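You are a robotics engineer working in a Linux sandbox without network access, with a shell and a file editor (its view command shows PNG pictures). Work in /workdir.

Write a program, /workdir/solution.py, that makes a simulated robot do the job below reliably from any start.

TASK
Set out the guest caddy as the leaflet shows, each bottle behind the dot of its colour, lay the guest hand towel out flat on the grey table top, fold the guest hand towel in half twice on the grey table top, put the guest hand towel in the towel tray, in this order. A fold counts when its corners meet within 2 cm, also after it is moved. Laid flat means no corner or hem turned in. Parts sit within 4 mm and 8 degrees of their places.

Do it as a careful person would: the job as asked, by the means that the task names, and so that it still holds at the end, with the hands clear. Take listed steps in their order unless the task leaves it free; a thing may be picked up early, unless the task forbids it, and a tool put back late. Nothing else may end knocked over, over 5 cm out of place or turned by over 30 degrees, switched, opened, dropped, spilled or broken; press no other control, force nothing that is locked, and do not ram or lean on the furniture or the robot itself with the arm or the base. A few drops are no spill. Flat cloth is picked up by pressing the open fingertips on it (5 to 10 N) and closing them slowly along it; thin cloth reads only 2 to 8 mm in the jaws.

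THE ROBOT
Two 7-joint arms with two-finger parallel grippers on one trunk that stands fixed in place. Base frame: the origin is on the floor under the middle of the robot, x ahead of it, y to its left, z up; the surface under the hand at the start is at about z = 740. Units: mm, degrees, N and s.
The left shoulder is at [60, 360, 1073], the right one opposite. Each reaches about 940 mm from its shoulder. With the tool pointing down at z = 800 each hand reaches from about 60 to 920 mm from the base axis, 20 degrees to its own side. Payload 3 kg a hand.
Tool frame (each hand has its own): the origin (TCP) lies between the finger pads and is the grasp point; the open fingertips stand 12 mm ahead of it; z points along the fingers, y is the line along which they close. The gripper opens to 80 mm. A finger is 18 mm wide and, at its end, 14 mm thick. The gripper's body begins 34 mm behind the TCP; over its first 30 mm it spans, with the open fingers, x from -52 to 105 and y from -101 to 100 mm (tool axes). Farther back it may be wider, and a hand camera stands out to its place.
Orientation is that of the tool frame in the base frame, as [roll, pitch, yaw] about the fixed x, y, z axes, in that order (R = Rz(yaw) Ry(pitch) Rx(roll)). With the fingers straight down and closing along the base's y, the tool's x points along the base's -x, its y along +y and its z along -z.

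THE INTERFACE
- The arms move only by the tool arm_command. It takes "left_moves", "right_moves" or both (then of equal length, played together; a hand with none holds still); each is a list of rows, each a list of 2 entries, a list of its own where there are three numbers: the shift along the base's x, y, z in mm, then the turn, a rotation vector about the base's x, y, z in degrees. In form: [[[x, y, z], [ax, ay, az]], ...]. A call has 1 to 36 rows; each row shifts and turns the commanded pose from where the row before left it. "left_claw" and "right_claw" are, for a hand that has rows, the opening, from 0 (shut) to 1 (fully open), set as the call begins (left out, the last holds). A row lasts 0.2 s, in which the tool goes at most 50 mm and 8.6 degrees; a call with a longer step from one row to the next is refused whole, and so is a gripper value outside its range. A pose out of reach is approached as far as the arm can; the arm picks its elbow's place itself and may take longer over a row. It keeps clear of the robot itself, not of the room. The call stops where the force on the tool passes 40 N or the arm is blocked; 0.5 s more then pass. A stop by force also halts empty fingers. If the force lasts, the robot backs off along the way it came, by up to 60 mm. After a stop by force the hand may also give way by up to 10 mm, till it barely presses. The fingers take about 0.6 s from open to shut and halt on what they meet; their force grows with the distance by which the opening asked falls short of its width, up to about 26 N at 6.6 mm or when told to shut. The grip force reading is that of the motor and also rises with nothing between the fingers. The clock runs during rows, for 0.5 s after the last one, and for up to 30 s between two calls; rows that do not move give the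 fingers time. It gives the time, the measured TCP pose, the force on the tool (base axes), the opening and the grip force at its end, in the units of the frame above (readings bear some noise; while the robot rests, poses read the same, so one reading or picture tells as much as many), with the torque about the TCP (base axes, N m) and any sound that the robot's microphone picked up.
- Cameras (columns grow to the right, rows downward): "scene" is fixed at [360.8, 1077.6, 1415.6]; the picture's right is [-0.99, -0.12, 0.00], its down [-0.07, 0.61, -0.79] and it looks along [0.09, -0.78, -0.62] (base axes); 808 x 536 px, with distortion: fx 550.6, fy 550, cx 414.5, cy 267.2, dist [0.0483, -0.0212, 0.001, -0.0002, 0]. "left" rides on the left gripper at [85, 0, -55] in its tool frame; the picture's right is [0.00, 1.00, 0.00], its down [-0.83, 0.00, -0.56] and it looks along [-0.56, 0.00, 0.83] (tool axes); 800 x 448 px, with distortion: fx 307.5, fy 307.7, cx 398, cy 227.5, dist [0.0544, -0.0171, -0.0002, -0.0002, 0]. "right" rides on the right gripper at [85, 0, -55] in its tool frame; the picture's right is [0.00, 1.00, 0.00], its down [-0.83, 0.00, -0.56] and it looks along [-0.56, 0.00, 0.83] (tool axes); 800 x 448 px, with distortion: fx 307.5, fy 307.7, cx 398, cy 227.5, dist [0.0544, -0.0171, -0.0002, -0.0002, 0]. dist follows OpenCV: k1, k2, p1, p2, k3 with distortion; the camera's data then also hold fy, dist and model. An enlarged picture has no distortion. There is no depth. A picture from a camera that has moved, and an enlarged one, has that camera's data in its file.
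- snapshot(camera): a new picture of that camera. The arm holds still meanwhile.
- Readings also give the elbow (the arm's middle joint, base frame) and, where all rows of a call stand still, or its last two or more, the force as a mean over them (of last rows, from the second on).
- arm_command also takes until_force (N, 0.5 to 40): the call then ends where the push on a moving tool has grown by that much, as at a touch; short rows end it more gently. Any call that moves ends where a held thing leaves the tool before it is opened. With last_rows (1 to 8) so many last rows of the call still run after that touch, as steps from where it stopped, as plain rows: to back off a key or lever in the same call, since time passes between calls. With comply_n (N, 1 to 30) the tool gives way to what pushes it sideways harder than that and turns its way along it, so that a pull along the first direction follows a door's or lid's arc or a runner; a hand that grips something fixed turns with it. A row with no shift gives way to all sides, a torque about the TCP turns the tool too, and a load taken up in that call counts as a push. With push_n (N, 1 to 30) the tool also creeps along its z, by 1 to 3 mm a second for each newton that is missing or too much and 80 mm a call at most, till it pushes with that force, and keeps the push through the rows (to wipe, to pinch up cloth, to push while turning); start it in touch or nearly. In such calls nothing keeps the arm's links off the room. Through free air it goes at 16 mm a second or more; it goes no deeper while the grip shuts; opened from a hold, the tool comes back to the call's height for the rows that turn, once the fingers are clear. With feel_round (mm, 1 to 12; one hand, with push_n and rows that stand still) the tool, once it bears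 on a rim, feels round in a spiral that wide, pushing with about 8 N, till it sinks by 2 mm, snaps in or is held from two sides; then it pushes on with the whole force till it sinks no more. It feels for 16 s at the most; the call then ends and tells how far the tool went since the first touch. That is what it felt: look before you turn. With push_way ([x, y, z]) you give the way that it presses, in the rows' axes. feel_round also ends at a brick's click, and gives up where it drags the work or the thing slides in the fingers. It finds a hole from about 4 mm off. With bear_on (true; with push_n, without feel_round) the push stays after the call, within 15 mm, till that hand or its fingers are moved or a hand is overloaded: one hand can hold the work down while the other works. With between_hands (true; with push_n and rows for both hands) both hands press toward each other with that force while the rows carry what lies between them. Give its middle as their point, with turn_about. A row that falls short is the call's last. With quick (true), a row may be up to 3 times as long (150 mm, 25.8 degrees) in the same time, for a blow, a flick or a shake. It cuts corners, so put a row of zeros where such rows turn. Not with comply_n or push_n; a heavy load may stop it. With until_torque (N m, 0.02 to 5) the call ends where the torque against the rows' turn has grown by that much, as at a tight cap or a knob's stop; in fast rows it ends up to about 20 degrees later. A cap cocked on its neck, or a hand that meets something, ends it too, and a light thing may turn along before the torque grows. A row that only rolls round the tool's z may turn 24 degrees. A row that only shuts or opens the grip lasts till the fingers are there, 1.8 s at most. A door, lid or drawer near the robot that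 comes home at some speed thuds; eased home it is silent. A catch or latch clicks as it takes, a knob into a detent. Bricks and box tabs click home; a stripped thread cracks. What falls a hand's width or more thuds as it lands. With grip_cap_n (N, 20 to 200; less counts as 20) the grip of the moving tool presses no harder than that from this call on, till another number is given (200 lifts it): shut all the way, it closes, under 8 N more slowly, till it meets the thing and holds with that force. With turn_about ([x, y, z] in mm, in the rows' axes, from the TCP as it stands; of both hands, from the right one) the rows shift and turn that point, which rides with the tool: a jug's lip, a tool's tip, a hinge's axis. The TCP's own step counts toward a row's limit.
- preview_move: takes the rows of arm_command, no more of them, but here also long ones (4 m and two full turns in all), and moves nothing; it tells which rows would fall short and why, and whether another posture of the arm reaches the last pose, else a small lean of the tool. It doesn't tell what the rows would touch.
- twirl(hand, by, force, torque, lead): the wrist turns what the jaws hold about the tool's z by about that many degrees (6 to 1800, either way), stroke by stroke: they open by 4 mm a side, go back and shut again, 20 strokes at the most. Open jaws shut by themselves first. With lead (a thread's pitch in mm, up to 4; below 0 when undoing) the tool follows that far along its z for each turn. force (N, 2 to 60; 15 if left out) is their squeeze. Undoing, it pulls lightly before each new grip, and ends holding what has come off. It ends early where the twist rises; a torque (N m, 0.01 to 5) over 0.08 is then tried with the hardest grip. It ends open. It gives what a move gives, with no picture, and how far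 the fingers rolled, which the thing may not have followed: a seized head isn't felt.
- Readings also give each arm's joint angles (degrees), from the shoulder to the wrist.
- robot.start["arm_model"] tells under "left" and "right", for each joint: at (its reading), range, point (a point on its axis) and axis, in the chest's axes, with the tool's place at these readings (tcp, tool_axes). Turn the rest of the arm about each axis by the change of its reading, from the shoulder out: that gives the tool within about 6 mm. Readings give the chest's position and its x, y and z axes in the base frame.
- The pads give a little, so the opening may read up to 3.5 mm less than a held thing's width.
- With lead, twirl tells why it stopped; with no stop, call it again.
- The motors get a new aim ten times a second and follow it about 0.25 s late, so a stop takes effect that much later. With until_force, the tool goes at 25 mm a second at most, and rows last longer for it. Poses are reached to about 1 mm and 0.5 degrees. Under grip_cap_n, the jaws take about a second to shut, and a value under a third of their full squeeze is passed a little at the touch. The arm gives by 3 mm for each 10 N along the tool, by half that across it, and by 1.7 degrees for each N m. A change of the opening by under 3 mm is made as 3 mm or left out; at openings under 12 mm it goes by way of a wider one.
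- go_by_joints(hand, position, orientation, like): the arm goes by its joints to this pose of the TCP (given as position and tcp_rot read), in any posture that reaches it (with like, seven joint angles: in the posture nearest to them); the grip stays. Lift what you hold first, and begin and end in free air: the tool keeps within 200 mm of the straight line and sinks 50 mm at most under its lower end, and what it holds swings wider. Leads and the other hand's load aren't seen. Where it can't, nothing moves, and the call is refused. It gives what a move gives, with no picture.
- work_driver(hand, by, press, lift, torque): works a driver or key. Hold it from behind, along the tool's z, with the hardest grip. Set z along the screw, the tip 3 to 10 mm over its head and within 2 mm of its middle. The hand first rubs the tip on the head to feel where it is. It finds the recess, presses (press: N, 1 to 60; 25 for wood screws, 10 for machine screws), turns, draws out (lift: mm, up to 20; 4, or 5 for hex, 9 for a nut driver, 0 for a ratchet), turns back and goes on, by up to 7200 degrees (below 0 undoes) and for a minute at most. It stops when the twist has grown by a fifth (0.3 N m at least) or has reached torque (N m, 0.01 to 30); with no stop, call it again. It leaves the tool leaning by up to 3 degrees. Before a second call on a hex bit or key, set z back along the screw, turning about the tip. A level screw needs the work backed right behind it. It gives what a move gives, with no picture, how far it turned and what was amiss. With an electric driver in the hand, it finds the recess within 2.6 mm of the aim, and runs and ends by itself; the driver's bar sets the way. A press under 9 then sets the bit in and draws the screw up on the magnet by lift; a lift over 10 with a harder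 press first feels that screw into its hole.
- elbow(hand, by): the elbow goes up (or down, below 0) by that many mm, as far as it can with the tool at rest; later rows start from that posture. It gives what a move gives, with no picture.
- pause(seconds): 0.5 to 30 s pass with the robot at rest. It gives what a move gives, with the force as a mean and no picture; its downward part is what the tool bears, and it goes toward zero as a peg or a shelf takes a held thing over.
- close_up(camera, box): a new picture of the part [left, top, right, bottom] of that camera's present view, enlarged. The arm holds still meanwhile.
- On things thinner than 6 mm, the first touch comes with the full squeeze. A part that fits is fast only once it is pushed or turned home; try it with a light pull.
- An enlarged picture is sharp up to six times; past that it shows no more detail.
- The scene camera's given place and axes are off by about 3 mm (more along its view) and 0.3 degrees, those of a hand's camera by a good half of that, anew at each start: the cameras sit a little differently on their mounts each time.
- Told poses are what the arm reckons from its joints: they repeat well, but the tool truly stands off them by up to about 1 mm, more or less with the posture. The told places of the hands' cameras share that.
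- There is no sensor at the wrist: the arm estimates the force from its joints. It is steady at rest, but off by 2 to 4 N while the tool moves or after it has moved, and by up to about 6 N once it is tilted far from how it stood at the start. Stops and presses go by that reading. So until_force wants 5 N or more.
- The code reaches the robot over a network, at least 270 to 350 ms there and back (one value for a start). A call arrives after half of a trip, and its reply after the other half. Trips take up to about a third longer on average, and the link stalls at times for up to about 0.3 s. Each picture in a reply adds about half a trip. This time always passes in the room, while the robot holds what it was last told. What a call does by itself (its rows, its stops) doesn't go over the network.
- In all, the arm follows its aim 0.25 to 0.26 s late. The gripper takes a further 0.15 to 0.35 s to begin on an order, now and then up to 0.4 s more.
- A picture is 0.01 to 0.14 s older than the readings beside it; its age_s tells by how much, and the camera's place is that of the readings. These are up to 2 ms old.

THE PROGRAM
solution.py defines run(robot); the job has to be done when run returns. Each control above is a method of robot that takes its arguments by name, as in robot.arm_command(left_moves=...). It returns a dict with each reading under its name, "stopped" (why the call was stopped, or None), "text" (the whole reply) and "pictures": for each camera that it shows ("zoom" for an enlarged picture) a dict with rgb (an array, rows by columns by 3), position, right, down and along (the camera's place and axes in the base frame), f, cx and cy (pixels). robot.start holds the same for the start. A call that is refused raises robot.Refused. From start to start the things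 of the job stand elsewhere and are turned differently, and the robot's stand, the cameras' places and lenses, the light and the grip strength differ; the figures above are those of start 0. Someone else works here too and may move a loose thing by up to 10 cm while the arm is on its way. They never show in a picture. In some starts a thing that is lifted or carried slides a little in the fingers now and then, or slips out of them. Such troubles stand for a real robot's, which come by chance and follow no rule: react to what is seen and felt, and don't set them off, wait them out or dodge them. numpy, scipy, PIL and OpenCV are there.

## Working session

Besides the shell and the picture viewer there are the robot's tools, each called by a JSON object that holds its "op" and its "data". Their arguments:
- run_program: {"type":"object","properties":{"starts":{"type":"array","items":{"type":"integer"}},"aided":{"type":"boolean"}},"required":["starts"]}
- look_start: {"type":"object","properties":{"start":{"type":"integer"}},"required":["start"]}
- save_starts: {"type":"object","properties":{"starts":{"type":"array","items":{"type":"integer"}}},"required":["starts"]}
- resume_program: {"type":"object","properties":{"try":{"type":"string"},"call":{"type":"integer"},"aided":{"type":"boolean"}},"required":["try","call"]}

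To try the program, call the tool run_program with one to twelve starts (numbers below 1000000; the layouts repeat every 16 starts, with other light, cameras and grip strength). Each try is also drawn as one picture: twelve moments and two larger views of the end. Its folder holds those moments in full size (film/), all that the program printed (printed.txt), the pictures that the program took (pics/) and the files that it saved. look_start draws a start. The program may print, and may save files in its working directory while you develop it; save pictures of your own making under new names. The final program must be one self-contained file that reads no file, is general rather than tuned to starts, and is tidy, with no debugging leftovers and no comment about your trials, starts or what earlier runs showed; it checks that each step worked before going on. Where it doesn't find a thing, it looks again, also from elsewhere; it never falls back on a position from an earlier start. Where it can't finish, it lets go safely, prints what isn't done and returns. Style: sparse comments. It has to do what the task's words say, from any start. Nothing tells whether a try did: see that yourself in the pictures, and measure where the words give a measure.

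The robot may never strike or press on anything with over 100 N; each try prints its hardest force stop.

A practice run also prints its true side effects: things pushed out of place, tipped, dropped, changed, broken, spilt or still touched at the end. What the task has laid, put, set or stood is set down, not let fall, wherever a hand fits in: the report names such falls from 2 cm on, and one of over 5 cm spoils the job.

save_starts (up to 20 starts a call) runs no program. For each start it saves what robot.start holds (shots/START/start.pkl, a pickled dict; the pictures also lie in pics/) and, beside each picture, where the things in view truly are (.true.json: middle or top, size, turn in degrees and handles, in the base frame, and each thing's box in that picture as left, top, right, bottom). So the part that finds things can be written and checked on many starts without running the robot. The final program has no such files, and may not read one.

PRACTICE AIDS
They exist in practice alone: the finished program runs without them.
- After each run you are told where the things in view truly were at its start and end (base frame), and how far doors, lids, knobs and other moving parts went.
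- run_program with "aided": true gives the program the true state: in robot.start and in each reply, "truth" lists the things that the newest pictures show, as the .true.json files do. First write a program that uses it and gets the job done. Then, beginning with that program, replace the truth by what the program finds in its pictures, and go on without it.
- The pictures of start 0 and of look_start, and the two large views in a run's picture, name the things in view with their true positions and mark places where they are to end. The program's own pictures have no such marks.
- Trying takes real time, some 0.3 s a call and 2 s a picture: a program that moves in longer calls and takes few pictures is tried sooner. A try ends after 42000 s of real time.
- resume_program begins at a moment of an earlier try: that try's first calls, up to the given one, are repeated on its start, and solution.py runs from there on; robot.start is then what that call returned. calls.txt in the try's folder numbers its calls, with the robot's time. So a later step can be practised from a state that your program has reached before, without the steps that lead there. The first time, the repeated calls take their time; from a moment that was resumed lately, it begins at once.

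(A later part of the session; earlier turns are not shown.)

View /workdir/runs/057_start350/film.png

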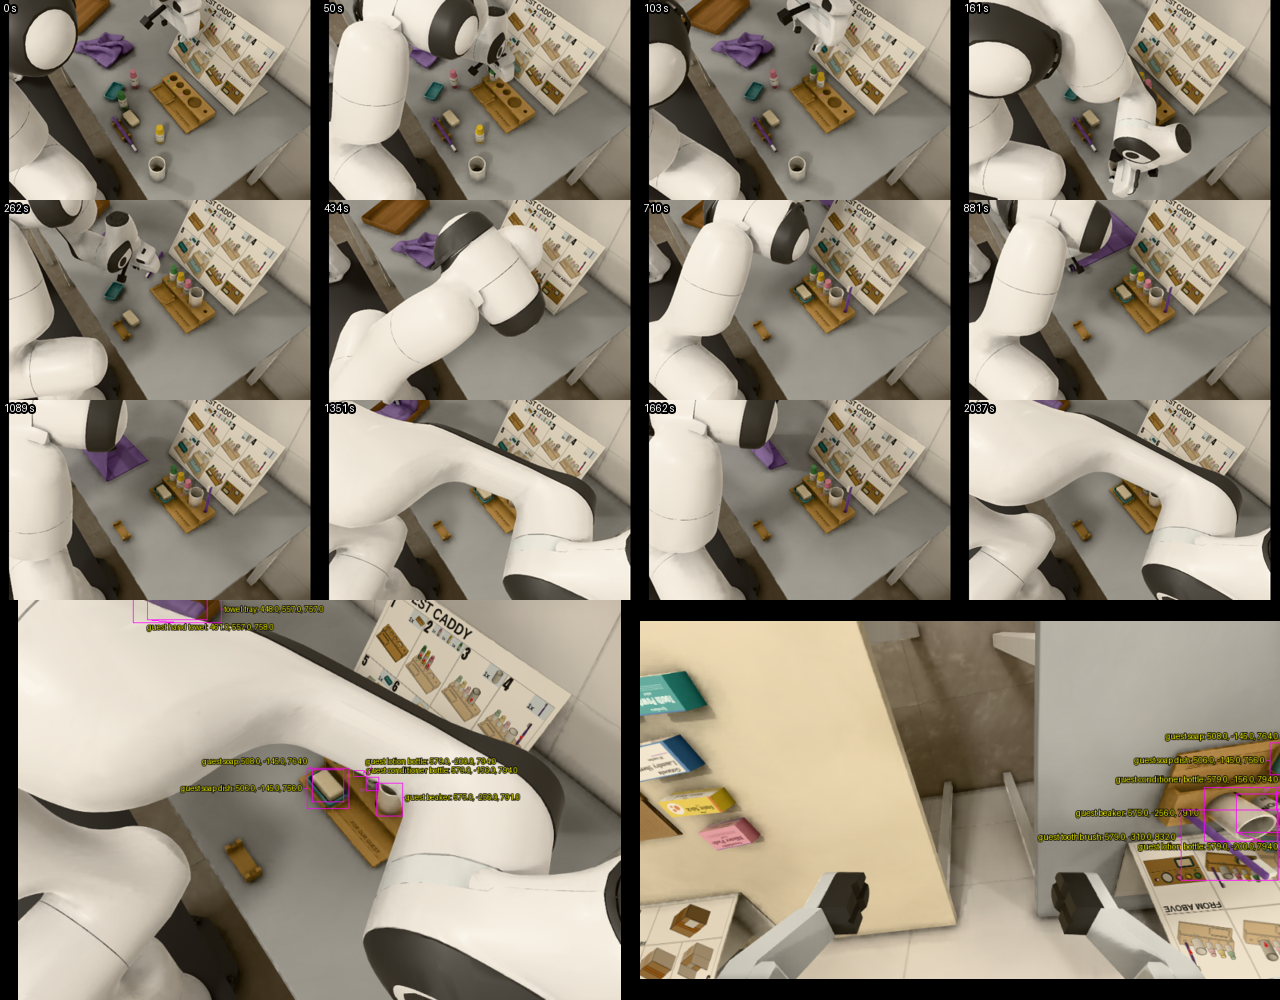

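View /workdir/runs/057_start344/film.png

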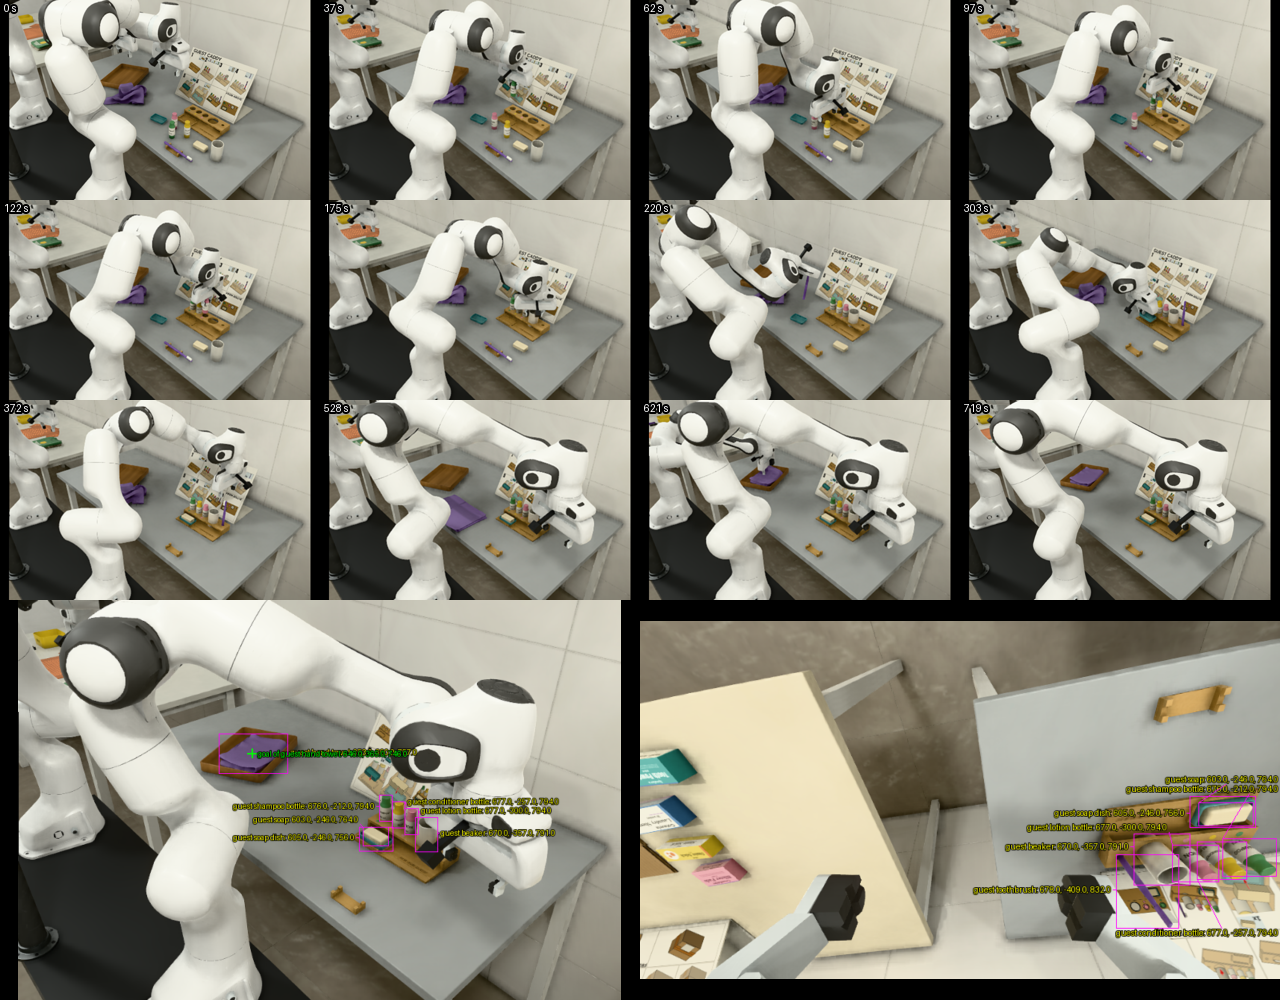

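```bash
cd /workdir; cat src/f_outline.py; sed -n 1,30p dev/data.py; grep -h "INSP tray\|TRAY" runs/0{44,45,46,47,54}_*/log.txt 2>/dev/null | cut -c1-150 | wc -l; for s in 336 340 344 350; do ls runs/057_start$s/pics/*.png | tail -9 | xargs -n1 basename | tr '\n' ' '; echo; done
```

```text
# ---------------------------------------------------------------- the towel's outline

WIDTH, LENGTH, LAYER = 297.0, 411.0, 6.0
Corner = namedtuple("Corner", "at inward angle doubt step")


def line_through(points):
    """The middle, direction and scatter of points along a line."""
    middle = points.mean(0)
    _, spread, axis = np.linalg.svd(points - middle, full_matrices=False)
    return middle, axis[0] * np.sign(axis[0] @ (points[-1] - points[0]) + 1e-9), spread[1] / math.sqrt(len(points))


def crossing(a, u, b, v):
    return a + u * ((b - a) @ left_of(v)) / (u @ left_of(v) + 1e-9)


def hem_between(first, second):
    return [Corner(end, way(heading(second - first) + turn), 90.0, 0.0, 0) for end, turn in ((first, 45), (second, 135))]


class Outline:
    """The rim of the towel on the table, anticlockwise in steps of 2 mm, where it lies so many layers deep."""

    def __init__(self, view, layers=1):
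        self.points, self.seen, self.area, self.corners = np.zeros((0, 2)), np.zeros(0, bool), 0.0, []
        mask = cv2.morphologyEx(np.uint8(view.mask("purple")) & view.open, cv2.MORPH_CLOSE, np.ones((3, 3)))
        bulk = cv2.morphologyEx(mask, cv2.MORPH_OPEN, np.ones((15, 15)))
        _, pieces = cv2.connectedComponents(mask)
        spots = view.onto(np.argwhere(bulk[::4, ::4])[:, ::-1] * 4, TABLE) if bulk[::4, ::4].any() else np.zeros((0, 2))
        near = pieces[::4, ::4][bulk[::4, ::4] > 0][(np.abs(spots - (560, 50)) < (440, 700)).all(1)]
        if len(near) < 40:
            return
        large = cv2.resize(np.float32(pieces == np.bincount(near).argmax()), None, fx=3, fy=3)
        rims = cv2.findContours(np.uint8(large > 0.5), cv2.RETR_EXTERNAL, cv2.CHAIN_APPROX_NONE)[0]
        pixels = (max(rims, key=len)[:, 0] - 1) / 3
        high, low = view.onto(pixels, TABLE + LAYER * layers), view.onto(pixels, TABLE + 1)
        sense = np.sign(cv2.contourArea(np.float32(high), True))
        inward = sense * left_of(np.roll(high, -12, 0) - np.roll(high, 12, 0))
        points = np.where(((view.eye[:2] - high) * inward).sum(1, keepdims=True) < 0, low, high)[::int(sense)]
        points = np.mean([np.roll(points, k, 0) for k in range(-3, 4)], 0)
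        run = np.cumsum(norm(points - np.roll(points, 1, 0), axis=1))
        at = np.arange(0, run[-1], 2.0)
        self.points = np.column_stack([np.interp(at, run, c) for c in points.T])
        seen = cv2.erode(view.open, np.ones((7, 7)))[view.index(pixels)][::int(sense)]
        self.seen = np.interp(at, run, seen) > 0.99
        self.area = cv2.contourArea(np.float32(self.points)) / (WIDTH * LENGTH)
        self.find_corners()

    def find_corners(self):
        """A corner of the towel is square and sharp, between straight hems; a fold seldom is all that."""
        points = self.points
        before, after = unit(points - np.roll(points, 10, 0)), unit(np.roll(points, -10, 0) - points)
        bend = np.degrees(np.arctan2((left_of(before) * after).sum(1), (before * after).sum(1)))
        for i in np.flatnonzero((bend > 45) & (bend >= np.max([np.roll(bend, k) for k in range(-10, 11)], 0))):
            arms = [points.take(i + np.arange(*span), 0, mode="wrap") for span in ((-17, -2), (3, 18))]
            if self.seen.take(i + np.arange(-9, 10), mode="wrap").all():
                (a, u, first), (b, v, second) = map(line_through, arms)
                angle, tip = 180 - wrap(heading(v) - heading(u), 90), crossing(a, u, b, v)
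                blunt = norm(points.take(i + np.arange(-4, 5), 0, mode="wrap") - tip, axis=1).min()
                doubt = abs(angle - 88) / 15 + blunt / 3 + (first + second) / 1.5
                self.corners.append(Corner(tip if blunt < 6 else points[i], unit(v - u), angle, doubt, i))

    def plain_spot(self, step):
        middle, along, _ = line_through(self.points.take(step + np.arange(-12, 13), 0, mode="wrap"))
        return Corner(middle, left_of(along), 180.0, 3.5, step % len(self.points))

    def hems(self):
        """(doubt, first end, second end) for stretches of the rim that may be a short hem, likeliest first."""
        pairs, found = list(itertools.permutations(self.corners, 2)), []
        for corner in self.corners:
            pairs += [(corner, self.plain_spot(corner.step + 140)), (self.plain_spot(corner.step - 140), corner)]
        for a, b in pairs:
            chord, rim = norm(a.at - b.at), 2 * ((b.step - a.step) % len(self.points))
            if 190 < chord < 420:
                misfit = min(abs(rim - WIDTH), abs(rim - LENGTH) + 30) / 20 + (rim - chord) / 40
                found.append((a.doubt + b.doubt + misfit, a, b))
        return sorted(found, key=lambda hem: hem[0])

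    @property
    def middle(self):
        return (self.points.min(0) + self.points.max(0)) / 2

    def inside(self, xy):
        return cv2.pointPolygonTest(np.float32(self.points), tuple(xy), True)

    def square_corner(self, xy, yaw, within):
        """Where the outermost layers near xy end, for a corner that points toward yaw; None if it isn't in view."""
        near = np.flatnonzero(norm(self.points - xy, axis=1) < within)
        if not len(near):
            return None
        tip = near[np.argmax(self.points[near] @ way(yaw))]
        steps = tip + np.arange(-14, 15)
        rim, normals = self.points.take(steps, 0, mode="wrap"), way(yaw + vec(-45, 45))
        corner = (rim @ normals.T).max(0) @ normals
        good = self.seen.take(steps[7:-7], mode="wrap").all() and norm(corner - self.points[tip]) < 19
        return corner if good else None

    def quad(self, ahead=0.0):
        """Looking that way, the corners at the far right, far left, near left and near right; None if it has no four."""
        yaws = wrap(cv2.minAreaRect(np.float32(self.points))[2], ahead, 90) + vec(-45, 45, 135, 225)
        corners = [self.square_corner(self.middle, yaw, LENGTH) for yaw in yaws]
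        return None if any(corner is None for corner in corners) else np.array(corners)

    def end_corners(self, ahead):
        """The right and the left end of a short hem that lies that way, if one does."""
        for _ in range(2):
            ends = [self.square_corner(self.middle, ahead + side, LENGTH) for side in (-45, 45)]
            if any(end is None for end in ends):
                return None
            ahead = heading(ends[1] - ends[0]) - 90
        return ends if abs(norm(ends[1] - ends[0]) - WIDTH) < 35 else None

    def is_rectangle(self, depth, width, slack, ahead=0.0):
        quad = self.quad(ahead)
        if quad is None:
            return False
        lengths = norm(quad - np.roll(quad, 1, 0), axis=1)
        filled = self.area * WIDTH * LENGTH / cv2.contourArea(np.float32(quad))
        return np.abs(lengths - [depth, width] * 2).max() < slack and abs(filled - 1) < 0.07


def top_corner(view, near, normals, layers):
    """The corner of the uppermost layer: going outward along either normal, it ends at the first dark line."""
    steps, ends = np.arange(-70.0, 36.0), vec(-25, -25)
    for k in (0, 1, 0, 1):
        beside = ends[1 - k] - np.arange(7, 24, 2)
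        spots = near + steps[:, None, None] * normals[k] + beside[:, None] * normals[1 - k]
        pixels = np.float32(view.pixels(at_height(spots, TABLE + LAYER * layers)))
        profile = np.log(cv2.remap(np.float32(view.image[..., 0]), pixels, None, cv2.INTER_LINEAR).clip(0.02))
        dark = np.flatnonzero(np.median(profile[:-4] - profile[4:], 1) > 0.14)
        if not len(dark):
            return None
        ends[k] = steps[dark[0] + 3]
    return near + ends @ normals
import json,glob,cv2,numpy as np,re,os,pickle
def loadpic(f):
    p=json.load(open(f[:-4]+'.json')); p['rgb']=cv2.imread(f)[:,:,::-1].copy(); return p
def runpics(d,cam=''):
    fs=sorted(f for f in glob.glob(d+'/pics/*.png') if not os.path.basename(f).startswith('000')); ts=sorted(glob.glob(d+'/truth_*.json'))
    return [(f,{t['name']:t for t in json.load(open(g)) if 'centre' in t or 'grey' in t['name']}) for f,g in zip(fs,ts) if cam in f] if len(fs)==len(ts) else print('mismatch',d,len(fs),len(ts))
def shot(s):
    st=pickle.load(open(f'/workdir/shots/{s}/start.pkl','rb')); T={}
    for f in glob.glob(f'/workdir/shots/{s}/pics/*.true.json'):
        for t in json.load(open(f))['things']:
            if 'centre' in t or 'grey' in t['name']: T[t['name']]=t
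    return st,T
SHOTS=sorted(int(s) for s in os.listdir('/workdir/shots'))
102
489_left.png 491_left.png 493_left.png 511_left.png 513_left.png 528_left.png 530_left.png 534_right.png 536_right.png 
534_left.png 551_left.png 553_left.png 568_left.png 570_left.png 584_left.png 586_left.png 591_right.png 593_right.png 
369_left.png 387_left.png 389_left.png 404_left.png 406_left.png 421_left.png 423_left.png 427_right.png 429_right.png 
941_left.png 958_left.png 960_left.png 974_left.png 976_left.png 990_left.png 992_left.png 996_right.png 998_right.png 
```

```bash
cd /workdir; for f in runs/0{4,5}*/log.txt; do grep -H "INSP tray" $f | sed 's#runs/##; s#/log.txt##; s#_start#_#' ; done | cut -c1-130 | tail -90
```

```text
040_183:113 258.9 INSP tray [17, 22] [[0, 10, 14], [-1, 15, 25], [-18, -5, 35]] 26 [207, 156, 208, 144]
040_185:111 243.4 INSP tray [18, 16] [[1, 10, 13], [3, 21, 19], [-15, 8, 30]] 22 [208, 154, 203, 152]
040_186:111 242.7 INSP tray [2, 21] [[-1, -1, 15], [-6, 14, 21], [2, -8, 28]] 23 [213, 155, 207, 149]
040_187:111 246.4 INSP tray [8, 20] [[3, -2, 14], [-4, 14, 14], [-5, -3, 28]] 17 [209, 152, 205, 145]
040_188:115 265.7 INSP tray [2, 25] [[3, 3, 14], [19, 6, 13], [19, -20, 30]] 28 [207, 157, 213, 151]
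040_190:122 265.5 INSP tray [7, 22] [[2, 14, 15], [-4, 22, 20], [-6, 1, 32]] 22 [206, 162, 207, 152]
041_193:346 663.4 INSP tray [3, 19] [[-12, 12, 14], [2, 11, 14], [5, -8, 25]] 26 [214, 153, 205, 151]
041_202:466 931.1 INSP tray [3, 18] [[8, 6, 14], [10, 6, 19], [12, -13, 26]] 19 [216, 151, 208, 149]
041_203:337 665.4 INSP tray [1, 10] [[-13, 22, 9], [3, 20, 11], [4, 12, 23]] 25 [210, 157, 209, 151]
041_207:454 965.8 INSP tray [8, 15] [[-6, 12, 15], [-8, 16, 20], [-7, 3, 27]] 18 [205, 158, 206, 150]
042_210:137 274.5 INSP tray [1, 17] [[-5, 10, 14], [-7, 15, 25], [7, -3, 25]] 22 [210, 158, 208, 154]
042_211:128 276.6 INSP tray [2, 17] [[-5, 11, 15], [-9, 15, 21], [-2, -2, 28]] 17 [210, 160, 210, 149]
042_214:156 313.6 INSP tray [1, 20] [[6, 8, 15], [6, 10, 21], [5, -9, 27]] 19 [208, 154, 208, 146]
042_215:153 322.7 INSP tray [4, 15] [[-5, 6, 13], [10, 11, 12], [8, -4, 31]] 17 [210, 153, 209, 152]
042_218:136 287.8 INSP tray [5, 18] [[-1, 11, 14], [11, 9, 18], [8, -7, 27]] 21 [210, 153, 206, 150]
042_220:126 272.6 INSP tray [3, 17] [[0, 7, 15], [-1, 11, 23], [-5, -4, 30]] 15 [211, 154, 204, 152]
042_224:218 483.8 INSP tray [4, 14] [[-11, 16, 16], [9, -2, 16], [6, -6, 24]] 28 [214, 155, 206, 150]
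043_226:124 264.4 INSP tray [-7, 23] [[-1, 7, 14], [-9, 22, 20], [7, -3, 22]] 29 [211, 163, 205, 153]
043_226:140 293.9 INSP tray [-3, 21] [[-1, 7, 14], [-8, 21, 20], [2, -1, 25]] 24 [211, 161, 204, 155]
043_240:236 506.1 INSP tray [16, 16] [[6, 7, 13], [4, 18, 18], [-10, 5, 28]] 19 [208, 157, 201, 152]
043_240:252 534.6 INSP tray [4, 16] [[6, 7, 13], [4, 18, 18], [2, 2, 28]] 18 [208, 157, 209, 154]
043_241:213 445.4 INSP tray [8, 14] [[-17, 12, 14], [0, 0, 17], [-9, -2, 28]] 21 [216, 152, 201, 151]
044_256:367 742.2 INSP tray [4, 20] [[-6, 18, 13], [6, 16, 19], [2, -3, 25]] 23 [209, 158, 206, 150]
044_256:383 770.0 INSP tray [2, 16] [[-5, 18, 13], [6, 15, 19], [4, 2, 25]] 19 [207, 157, 209, 151]
044_260:511 990.4 INSP tray [3, 17] [[-4, 17, 9], [4, 18, 19], [1, 3, 34]] 18 [211, 156, 207, 152]
044_264:397 812.1 INSP tray [2, 18] [[-12, 15, 13], [-3, 15, 17], [0, -5, 33]] 23 [208, 154, 209, 151]
044_265:346 609.5 INSP tray [7, 14] [[-2, 11, 13], [-4, 14, 18], [-7, 1, 33]] 14 [208, 159, 210, 148]
044_267:534 1174.6 INSP tray [10, 21] [[-7, 16, 12], [-9, 20, 20], [-10, -1, 27]] 22 [209, 161, 207, 146]
044_267:550 1208.1 INSP tray [6, 18] [[-8, 16, 13], [-10, 19, 20], [-6, 1, 27]] 22 [212, 161, 206, 148]
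044_269:433 873.7 INSP tray [4, 18] [[10, 10, 14], [8, 12, 20], [6, -6, 28]] 18 [210, 154, 208, 149]
044_271:502 1001.7 INSP tray [4, 22] [[-18, 23, 12], [-6, 19, 16], [-5, 1, 35]] 29 [207, 160, 206, 149]
044_271:518 1031.2 INSP tray [3, 14] [[-18, 23, 12], [-4, 19, 16], [-5, 8, 22]] 30 [206, 160, 205, 151]
045_262:483 1045.3 INSP tray [3, 18] [[-7, 17, 14], [6, 15, 17], [4, -3, 23]] 23 [208, 159, 209, 150]
045_273:386 754.8 INSP tray [2, 24] [[-7, 12, 14], [7, 8, 15], [8, -14, 25]] 30 [212, 154, 210, 152]
045_273:402 787.3 INSP tray [5, 21] [[-8, 12, 14], [6, 7, 15], [7, -11, 39]] 27 [210, 153, 218, 154]
045_273:417 809.7 INSP tray [4, 21] [[-8, 12, 14], [6, 7, 15], [7, -11, 39]] 27 [210, 152, 218, 153]
045_275:328 601.5 INSP tray [4, 18] [[1, 6, 15], [18, 4, 16], [14, -12, 26]] 23 [210, 154, 213, 151]
045_276:633 1350.8 INSP tray [2, 23] [[3, 10, 14], [9, 14, 18], [9, -10, 29]] 24 [209, 159, 205, 150]
045_276:649 1381.9 INSP tray [2, 15] [[3, 12, 13], [8, 13, 18], [9, -2, 35]] 16 [208, 159, 209, 152]
045_280:632 1441.5 INSP tray [5, 16] [[3, 9, 15], [-2, 21, 23], [-3, 6, 33]] 21 [212, 161, 207, 150]
045_283:457 937.7 INSP tray [14, 18] [[-12, 17, 13], [-9, 20, 18], [-16, 6, 28]] 22 [210, 161, 204, 149]
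045_283:473 965.9 INSP tray [7, 18] [[-12, 17, 13], [-9, 20, 18], [-7, 2, 28]] 22 [213, 160, 206, 150]
045_285:388 716.0 INSP tray [2, 18] [[7, 8, 14], [7, 8, 20], [9, -10, 28]] 18 [209, 154, 208, 150]
045_286:332 639.0 INSP tray [2, 21] [[-3, 12, 13], [10, 10, 17], [7, -10, 27]] 24 [208, 158, 209, 153]
045_286:348 669.3 INSP tray [7, 18] [[-3, 12, 14], [10, 10, 18], [5, -4, 28]] 17 [208, 156, 206, 154]
047_304:566 1086.3 INSP tray [4, 12] [[-2, 11, 15], [7, 12, 19], [3, 2, 28]] 13 [207, 157, 205, 153]
047_305:311 565.2 INSP tray [4, 21] [[-3, 9, 14], [6, 9, 18], [4, -9, 32]] 19 [207, 156, 209, 150]
047_305:327 598.3 INSP tray [6, 12] [[-2, 9, 14], [6, 8, 18], [0, -1, 32]] 11 [206, 155, 208, 151]
047_306:444 927.5 INSP tray [4, 27] [[9, 11, 13], [9, 7, 19], [5, -13, 35]] 25 [207, 155, 208, 149]
047_306:460 958.4 INSP tray [3, 18] [[9, 10, 13], [9, 6, 19], [5, -8, 33]] 18 [206, 154, 212, 151]
047_311:522 1117.3 INSP tray [3, 22] [[-3, 13, 13], [-2, 16, 18], [-1, -6, 32]] 22 [206, 160, 210, 151]
047_311:538 1150.1 INSP tray [1, 24] [[-4, 11, 13], [-5, 13, 19], [-2, -8, 37]] 21 [208, 159, 211, 151]
047_311:554 1184.7 INSP tray [3, 11] [[-2, 11, 13], [-2, 12, 19], [-1, 3, 35]] 12 [208, 155, 209, 152]
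047_313:376 652.2 INSP tray [5, 18] [[-3, 14, 15], [-5, 14, 26], [-5, -2, 30]] 16 [205, 161, 208, 147]
047_313:392 682.6 INSP tray [6, 12] [[-2, 16, 15], [-4, 14, 26], [-8, 4, 37]] 16 [207, 157, 208, 149]
047_318:529 1151.8 INSP tray [6, 19] [[-3, 15, 12], [-3, 20, 17], [-7, 3, 34]] 20 [205, 161, 201, 149]
047_318:545 1182.3 INSP tray [5, 11] [[-3, 15, 13], [-3, 19, 18], [-5, 8, 32]] 19 [207, 158, 205, 148]
054_322:506 1137.3 INSP tray [3, 18] [[3, 9, 15], [14, 6, 18], [12, -11, 34]] 22 [208, 153, 211, 150]
054_322:522 1168.2 INSP tray [3, 14] [[4, 9, 15], [13, 5, 18], [13, -5, 29]] 16 [207, 156, 211, 151]
054_323:482 968.4 INSP tray [1, 22] [[0, 8, 15], [9, 13, 20], [9, -11, 25]] 23 [209, 160, 201, 153]
054_323:498 999.1 INSP tray [2, 17] [[1, 9, 15], [10, 12, 20], [7, -4, 35]] 16 [207, 157, 204, 153]
054_324:432 857.7 INSP tray [4, 21] [[7, 4, 15], [2, 18, 17], [3, -2, 29]] 20 [211, 159, 206, 150]
054_324:448 890.0 INSP tray [3, 20] [[7, 4, 15], [2, 18, 17], [3, 0, 31]] 18 [214, 159, 209, 152]
054_324:464 922.5 INSP tray [3, 18] [[7, 4, 15], [2, 18, 17], [3, 1, 32]] 18 [214, 158, 208, 153]
054_325:499 1037.4 INSP tray [2, 22] [[-5, 12, 16], [7, 5, 16], [6, -12, 26]] 26 [210, 153, 207, 149]
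054_325:515 1071.8 INSP tray [2, 20] [[-6, 11, 16], [6, 5, 17], [6, -8, 29]] 22 [210, 153, 207, 151]
054_325:531 1104.7 INSP tray [1, 22] [[-6, 9, 16], [7, 5, 18], [8, -11, 31]] 25 [211, 154, 207, 152]
054_325:546 1127.3 INSP tray [2, 22] [[-6, 9, 16], [7, 5, 18], [8, -11, 31]] 25 [211, 154, 207, 152]
054_326:361 723.1 INSP tray [21, 12] [[1, 9, 15], [-1, 17, 21], [-20, 7, 29]] 21 [206, 155, 195, 154]
054_326:377 754.8 INSP tray [7, 12] [[3, 10, 15], [0, 16, 21], [-5, 7, 29]] 16 [207, 157, 197, 155]
054_327:459 952.0 INSP tray [4, 19] [[-1, 11, 14], [15, 7, 14], [15, -7, 31]] 24 [210, 156, 215, 153]
054_327:475 987.7 INSP tray [7, 17] [[0, 10, 14], [15, 5, 15], [10, -5, 39]] 18 [210, 156, 214, 154]
054_328:331 648.9 INSP tray [4, 21] [[-2, 5, 14], [8, 4, 18], [7, -16, 28]] 23 [207, 152, 208, 147]
054_328:347 680.4 INSP tray [6, 18] [[-2, 5, 14], [7, 3, 18], [5, -15, 40]] 21 [207, 150, 212, 148]
054_328:363 714.2 INSP tray [5, 28] [[-2, 7, 14], [7, 3, 18], [3, -21, 48]] 28 [207, 151, 214, 148]
054_328:378 737.2 INSP tray [4, 37] [[-2, 7, 14], [7, 3, 18], [3, -21, 48]] 28 [207, 151, 215, 149]
054_328:602 1292.8 INSP tray [6, 16] [[-1, 6, 14], [-5, 19, 18], [-7, 3, 27]] 20 [208, 158, 201, 149]
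054_328:618 1325.9 INSP tray [5, 15] [[-1, 7, 14], [-6, 20, 18], [-6, 5, 28]] 21 [208, 158, 206, 150]
054_330:325 589.1 INSP tray [18, 16] [[1, 9, 14], [1, 13, 20], [-17, 0, 29]] 22 [206, 157, 201, 148]
054_330:341 622.1 INSP tray [4, 12] [[1, 9, 14], [1, 13, 20], [-5, 2, 27]] 13 [206, 158, 207, 149]
054_331:390 773.7 INSP tray [10, 26] [[17, 13, 42], [4, 23, 55], [8, 4, 62]] 24 [205, 163, 206, 146]
054_331:405 801.8 INSP tray [12, 30] [[37, -1, 21], [26, 7, 24], [24, -18, 50]] 37 [212, 149, 207, 148]
054_331:420 830.0 INSP tray [0, 42] [[45, -2, 15], [36, -5, 28], [38, -42, 31]] 56 [201, 145, 211, 149]
054_332:335 617.6 INSP tray [22, 10] [[1, 2, 14], [8, 5, 19], [-14, -2, 28]] 22 [206, 149, 200, 155]
054_332:351 647.7 INSP tray [1, 12] [[2, 3, 15], [8, 5, 19], [7, -5, 25]] 10 [209, 153, 203, 155]
054_333:408 758.0 INSP tray [2, 21] [[2, 1, 15], [19, 1, 14], [21, -19, 27]] 28 [211, 151, 214, 149]
054_333:424 786.0 INSP tray [4, 21] [[3, 2, 15], [19, 1, 15], [17, -20, 38]] 26 [210, 151, 215, 150]
054_333:440 818.8 INSP tray [1, 21] [[1, 2, 15], [18, 2, 15], [19, -19, 35]] 27 [208, 151, 217, 151]
054_335:414 775.4 INSP tray [2, 19] [[-2, 8, 13], [8, 11, 18], [6, -7, 31]] 18 [207, 157, 209, 150]
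054_335:430 803.7 INSP tray [4, 11] [[-2, 9, 13], [8, 12, 19], [5, 2, 32]] 14 [206, 156, 208, 150]
```

```bash
cd /workdir; cat > /tmp/v57.py <<'EOF'
import cv2,numpy as np,glob,json
rows=[]
for s in (340,344,346,336):
    fs=sorted(glob.glob(f'/workdir/runs/057_start{s}/pics/*_left.png'))[-2:]
    rows.append(np.hstack([cv2.imread(f) for f in fs]))
cv2.imwrite('/tmp/m1.png',np.vstack(rows))
EOF
python /tmp/v57.py; cat /tmp/looks.py | head -30; grep -n "class View" -A62 src/b_sight.py
```

```text
import sys,glob,re
from PIL import Image,ImageDraw
run=sys.argv[1]; want=list(map(int,sys.argv[2:]))
calls=[l.split() for l in open(f'/workdir/runs/{run}/calls.txt')]
snaps=[int(c[0]) for c in calls if c[-1] in('snapshot','close_up')]
fs=[f for f in sorted(glob.glob(f'/workdir/runs/{run}/pics/*.png'),key=lambda f:int(re.search(r'(\d+)_\w+\.png',f).group(1))) if not f.split('/')[-1].startswith('000')]
W=Image.new('RGB',(1500,448*((len(want)+2)//3)))
for i,n in enumerate(want):
    im=Image.open(fs[snaps.index(n)]).crop((150,0,650,448)); ImageDraw.Draw(im).text((5,5),str(n),fill='red'); W.paste(im,(i%3*500,i//3*448))
W.save('/tmp/m1.png'); print(len(snaps),len(fs))
10:class View:
11-    """A picture, balanced so that the table is grey with brightness 1, and its camera."""
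12-
13-    def __init__(self, picture, tint=np.float32(1), shift=(0, 0, 0)):
14-        self.camera = rigid(np.column_stack([picture[k] for k in ("right", "down", "along")]), picture["position"])
15-        self.camera[:3, 3] = carry(self.camera, shift)
16-        self.focal, self.centre = vec(picture["f"], picture.get("fy", picture["f"])), vec(picture["cx"], picture["cy"])
17-        self.dist = vec(picture.get("dist", np.zeros(5)))
18-        rgb = (picture["rgb"].astype(np.float32) + 3) / tint
19-        soft = cv2.GaussianBlur(rgb, (0, 0), 1.0)
20-        red, blue = np.log(soft[..., 0] / soft[..., 1]), np.log(soft[..., 2] / soft[..., 1])
21-        self.hue, self.saturation = np.degrees(np.arctan2(blue, red)), np.hypot(red, blue)
22-        plain = soft[:290, :, 1][self.saturation[:290] < 0.05]
23-        level = np.median(plain) if plain.size > 2000 else 170.0
24-        self.bright = soft[..., 1] / level
25-        self.image = cv2.GaussianBlur(rgb / level, (0, 0), 0.7) @ OPPONENT.T
26-        self.open = np.ones(self.hue.shape, np.uint8)
27-        self.open[:2] = self.open[-2:] = self.open[:, :2] = self.open[:, -2:] = 0
28-        self.masks, self.slopes = {}, None
29-
30-    @property
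31-    def eye(self):
32-        return self.camera[:3, 3]
33-
34-    def pixels(self, points):
35-        local = (points - self.eye) @ self.camera[:3, :3]
36-        flat = local[..., :2] / np.maximum(local[..., 2:], 1)
37-        r2 = np.minimum((flat ** 2).sum(-1, keepdims=True), 3)
38-        bent = flat * (1 + r2 * (self.dist[0] + r2 * self.dist[1]) + 2 * flat @ self.dist[[3, 2], None])
39-        return (bent + r2 * self.dist[[3, 2]]) * self.focal + self.centre
40-
41-    def onto(self, pixels, z):
42-        """Where the rays through these pixels meet the height z."""
43-        lens = np.array([[self.focal[0], 0, self.centre[0]], [0, self.focal[1], self.centre[1]], [0, 0, 1]])
44-        flat = cv2.undistortPoints(np.asarray(pixels, float).reshape(-1, 1, 2), lens, self.dist)
45-        rays = at_height(flat.reshape(-1, 2), 1) @ self.camera[:3, :3].T
46-        return self.eye[:2] + rays[:, :2] * (z - self.eye[2]) / np.minimum(rays[:, 2:], -0.02)
47-
48-    def index(self, pixels):
49-        rows, columns = self.open.shape
50-        return (np.clip(pixels[..., 1] + 0.5, 0, rows - 1).astype(int),
51-                np.clip(pixels[..., 0] + 0.5, 0, columns - 1).astype(int))
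52-
53-    def hide(self, points):
54-        """Takes what lies behind this convex body out of the view."""
55-        points = points[(points - self.eye) @ self.camera[:3, 2] > 15]
56-        if len(points) > 2:
57-            cv2.fillConvexPoly(self.open, cv2.convexHull(np.int32(self.pixels(points).clip(-4000, 4000))), 0)
58-
59-    def without(self, bodies):
60-        view = copy.copy(self)
61-        view.open = self.open.copy()
62-        for body in bodies:
63-            view.hide(body)
64-        return view
65-
66-    def mask(self, colour):
67-        if colour not in self.masks:
68-            if colour == "table":
69-                found = (self.saturation < 0.07) & (self.bright > 0.45) & (self.bright < 1.3)
70-            elif colour == "white":
71-                found = (self.saturation < 0.2) & (self.bright > 1.13)
72-            elif colour == "pale":
```

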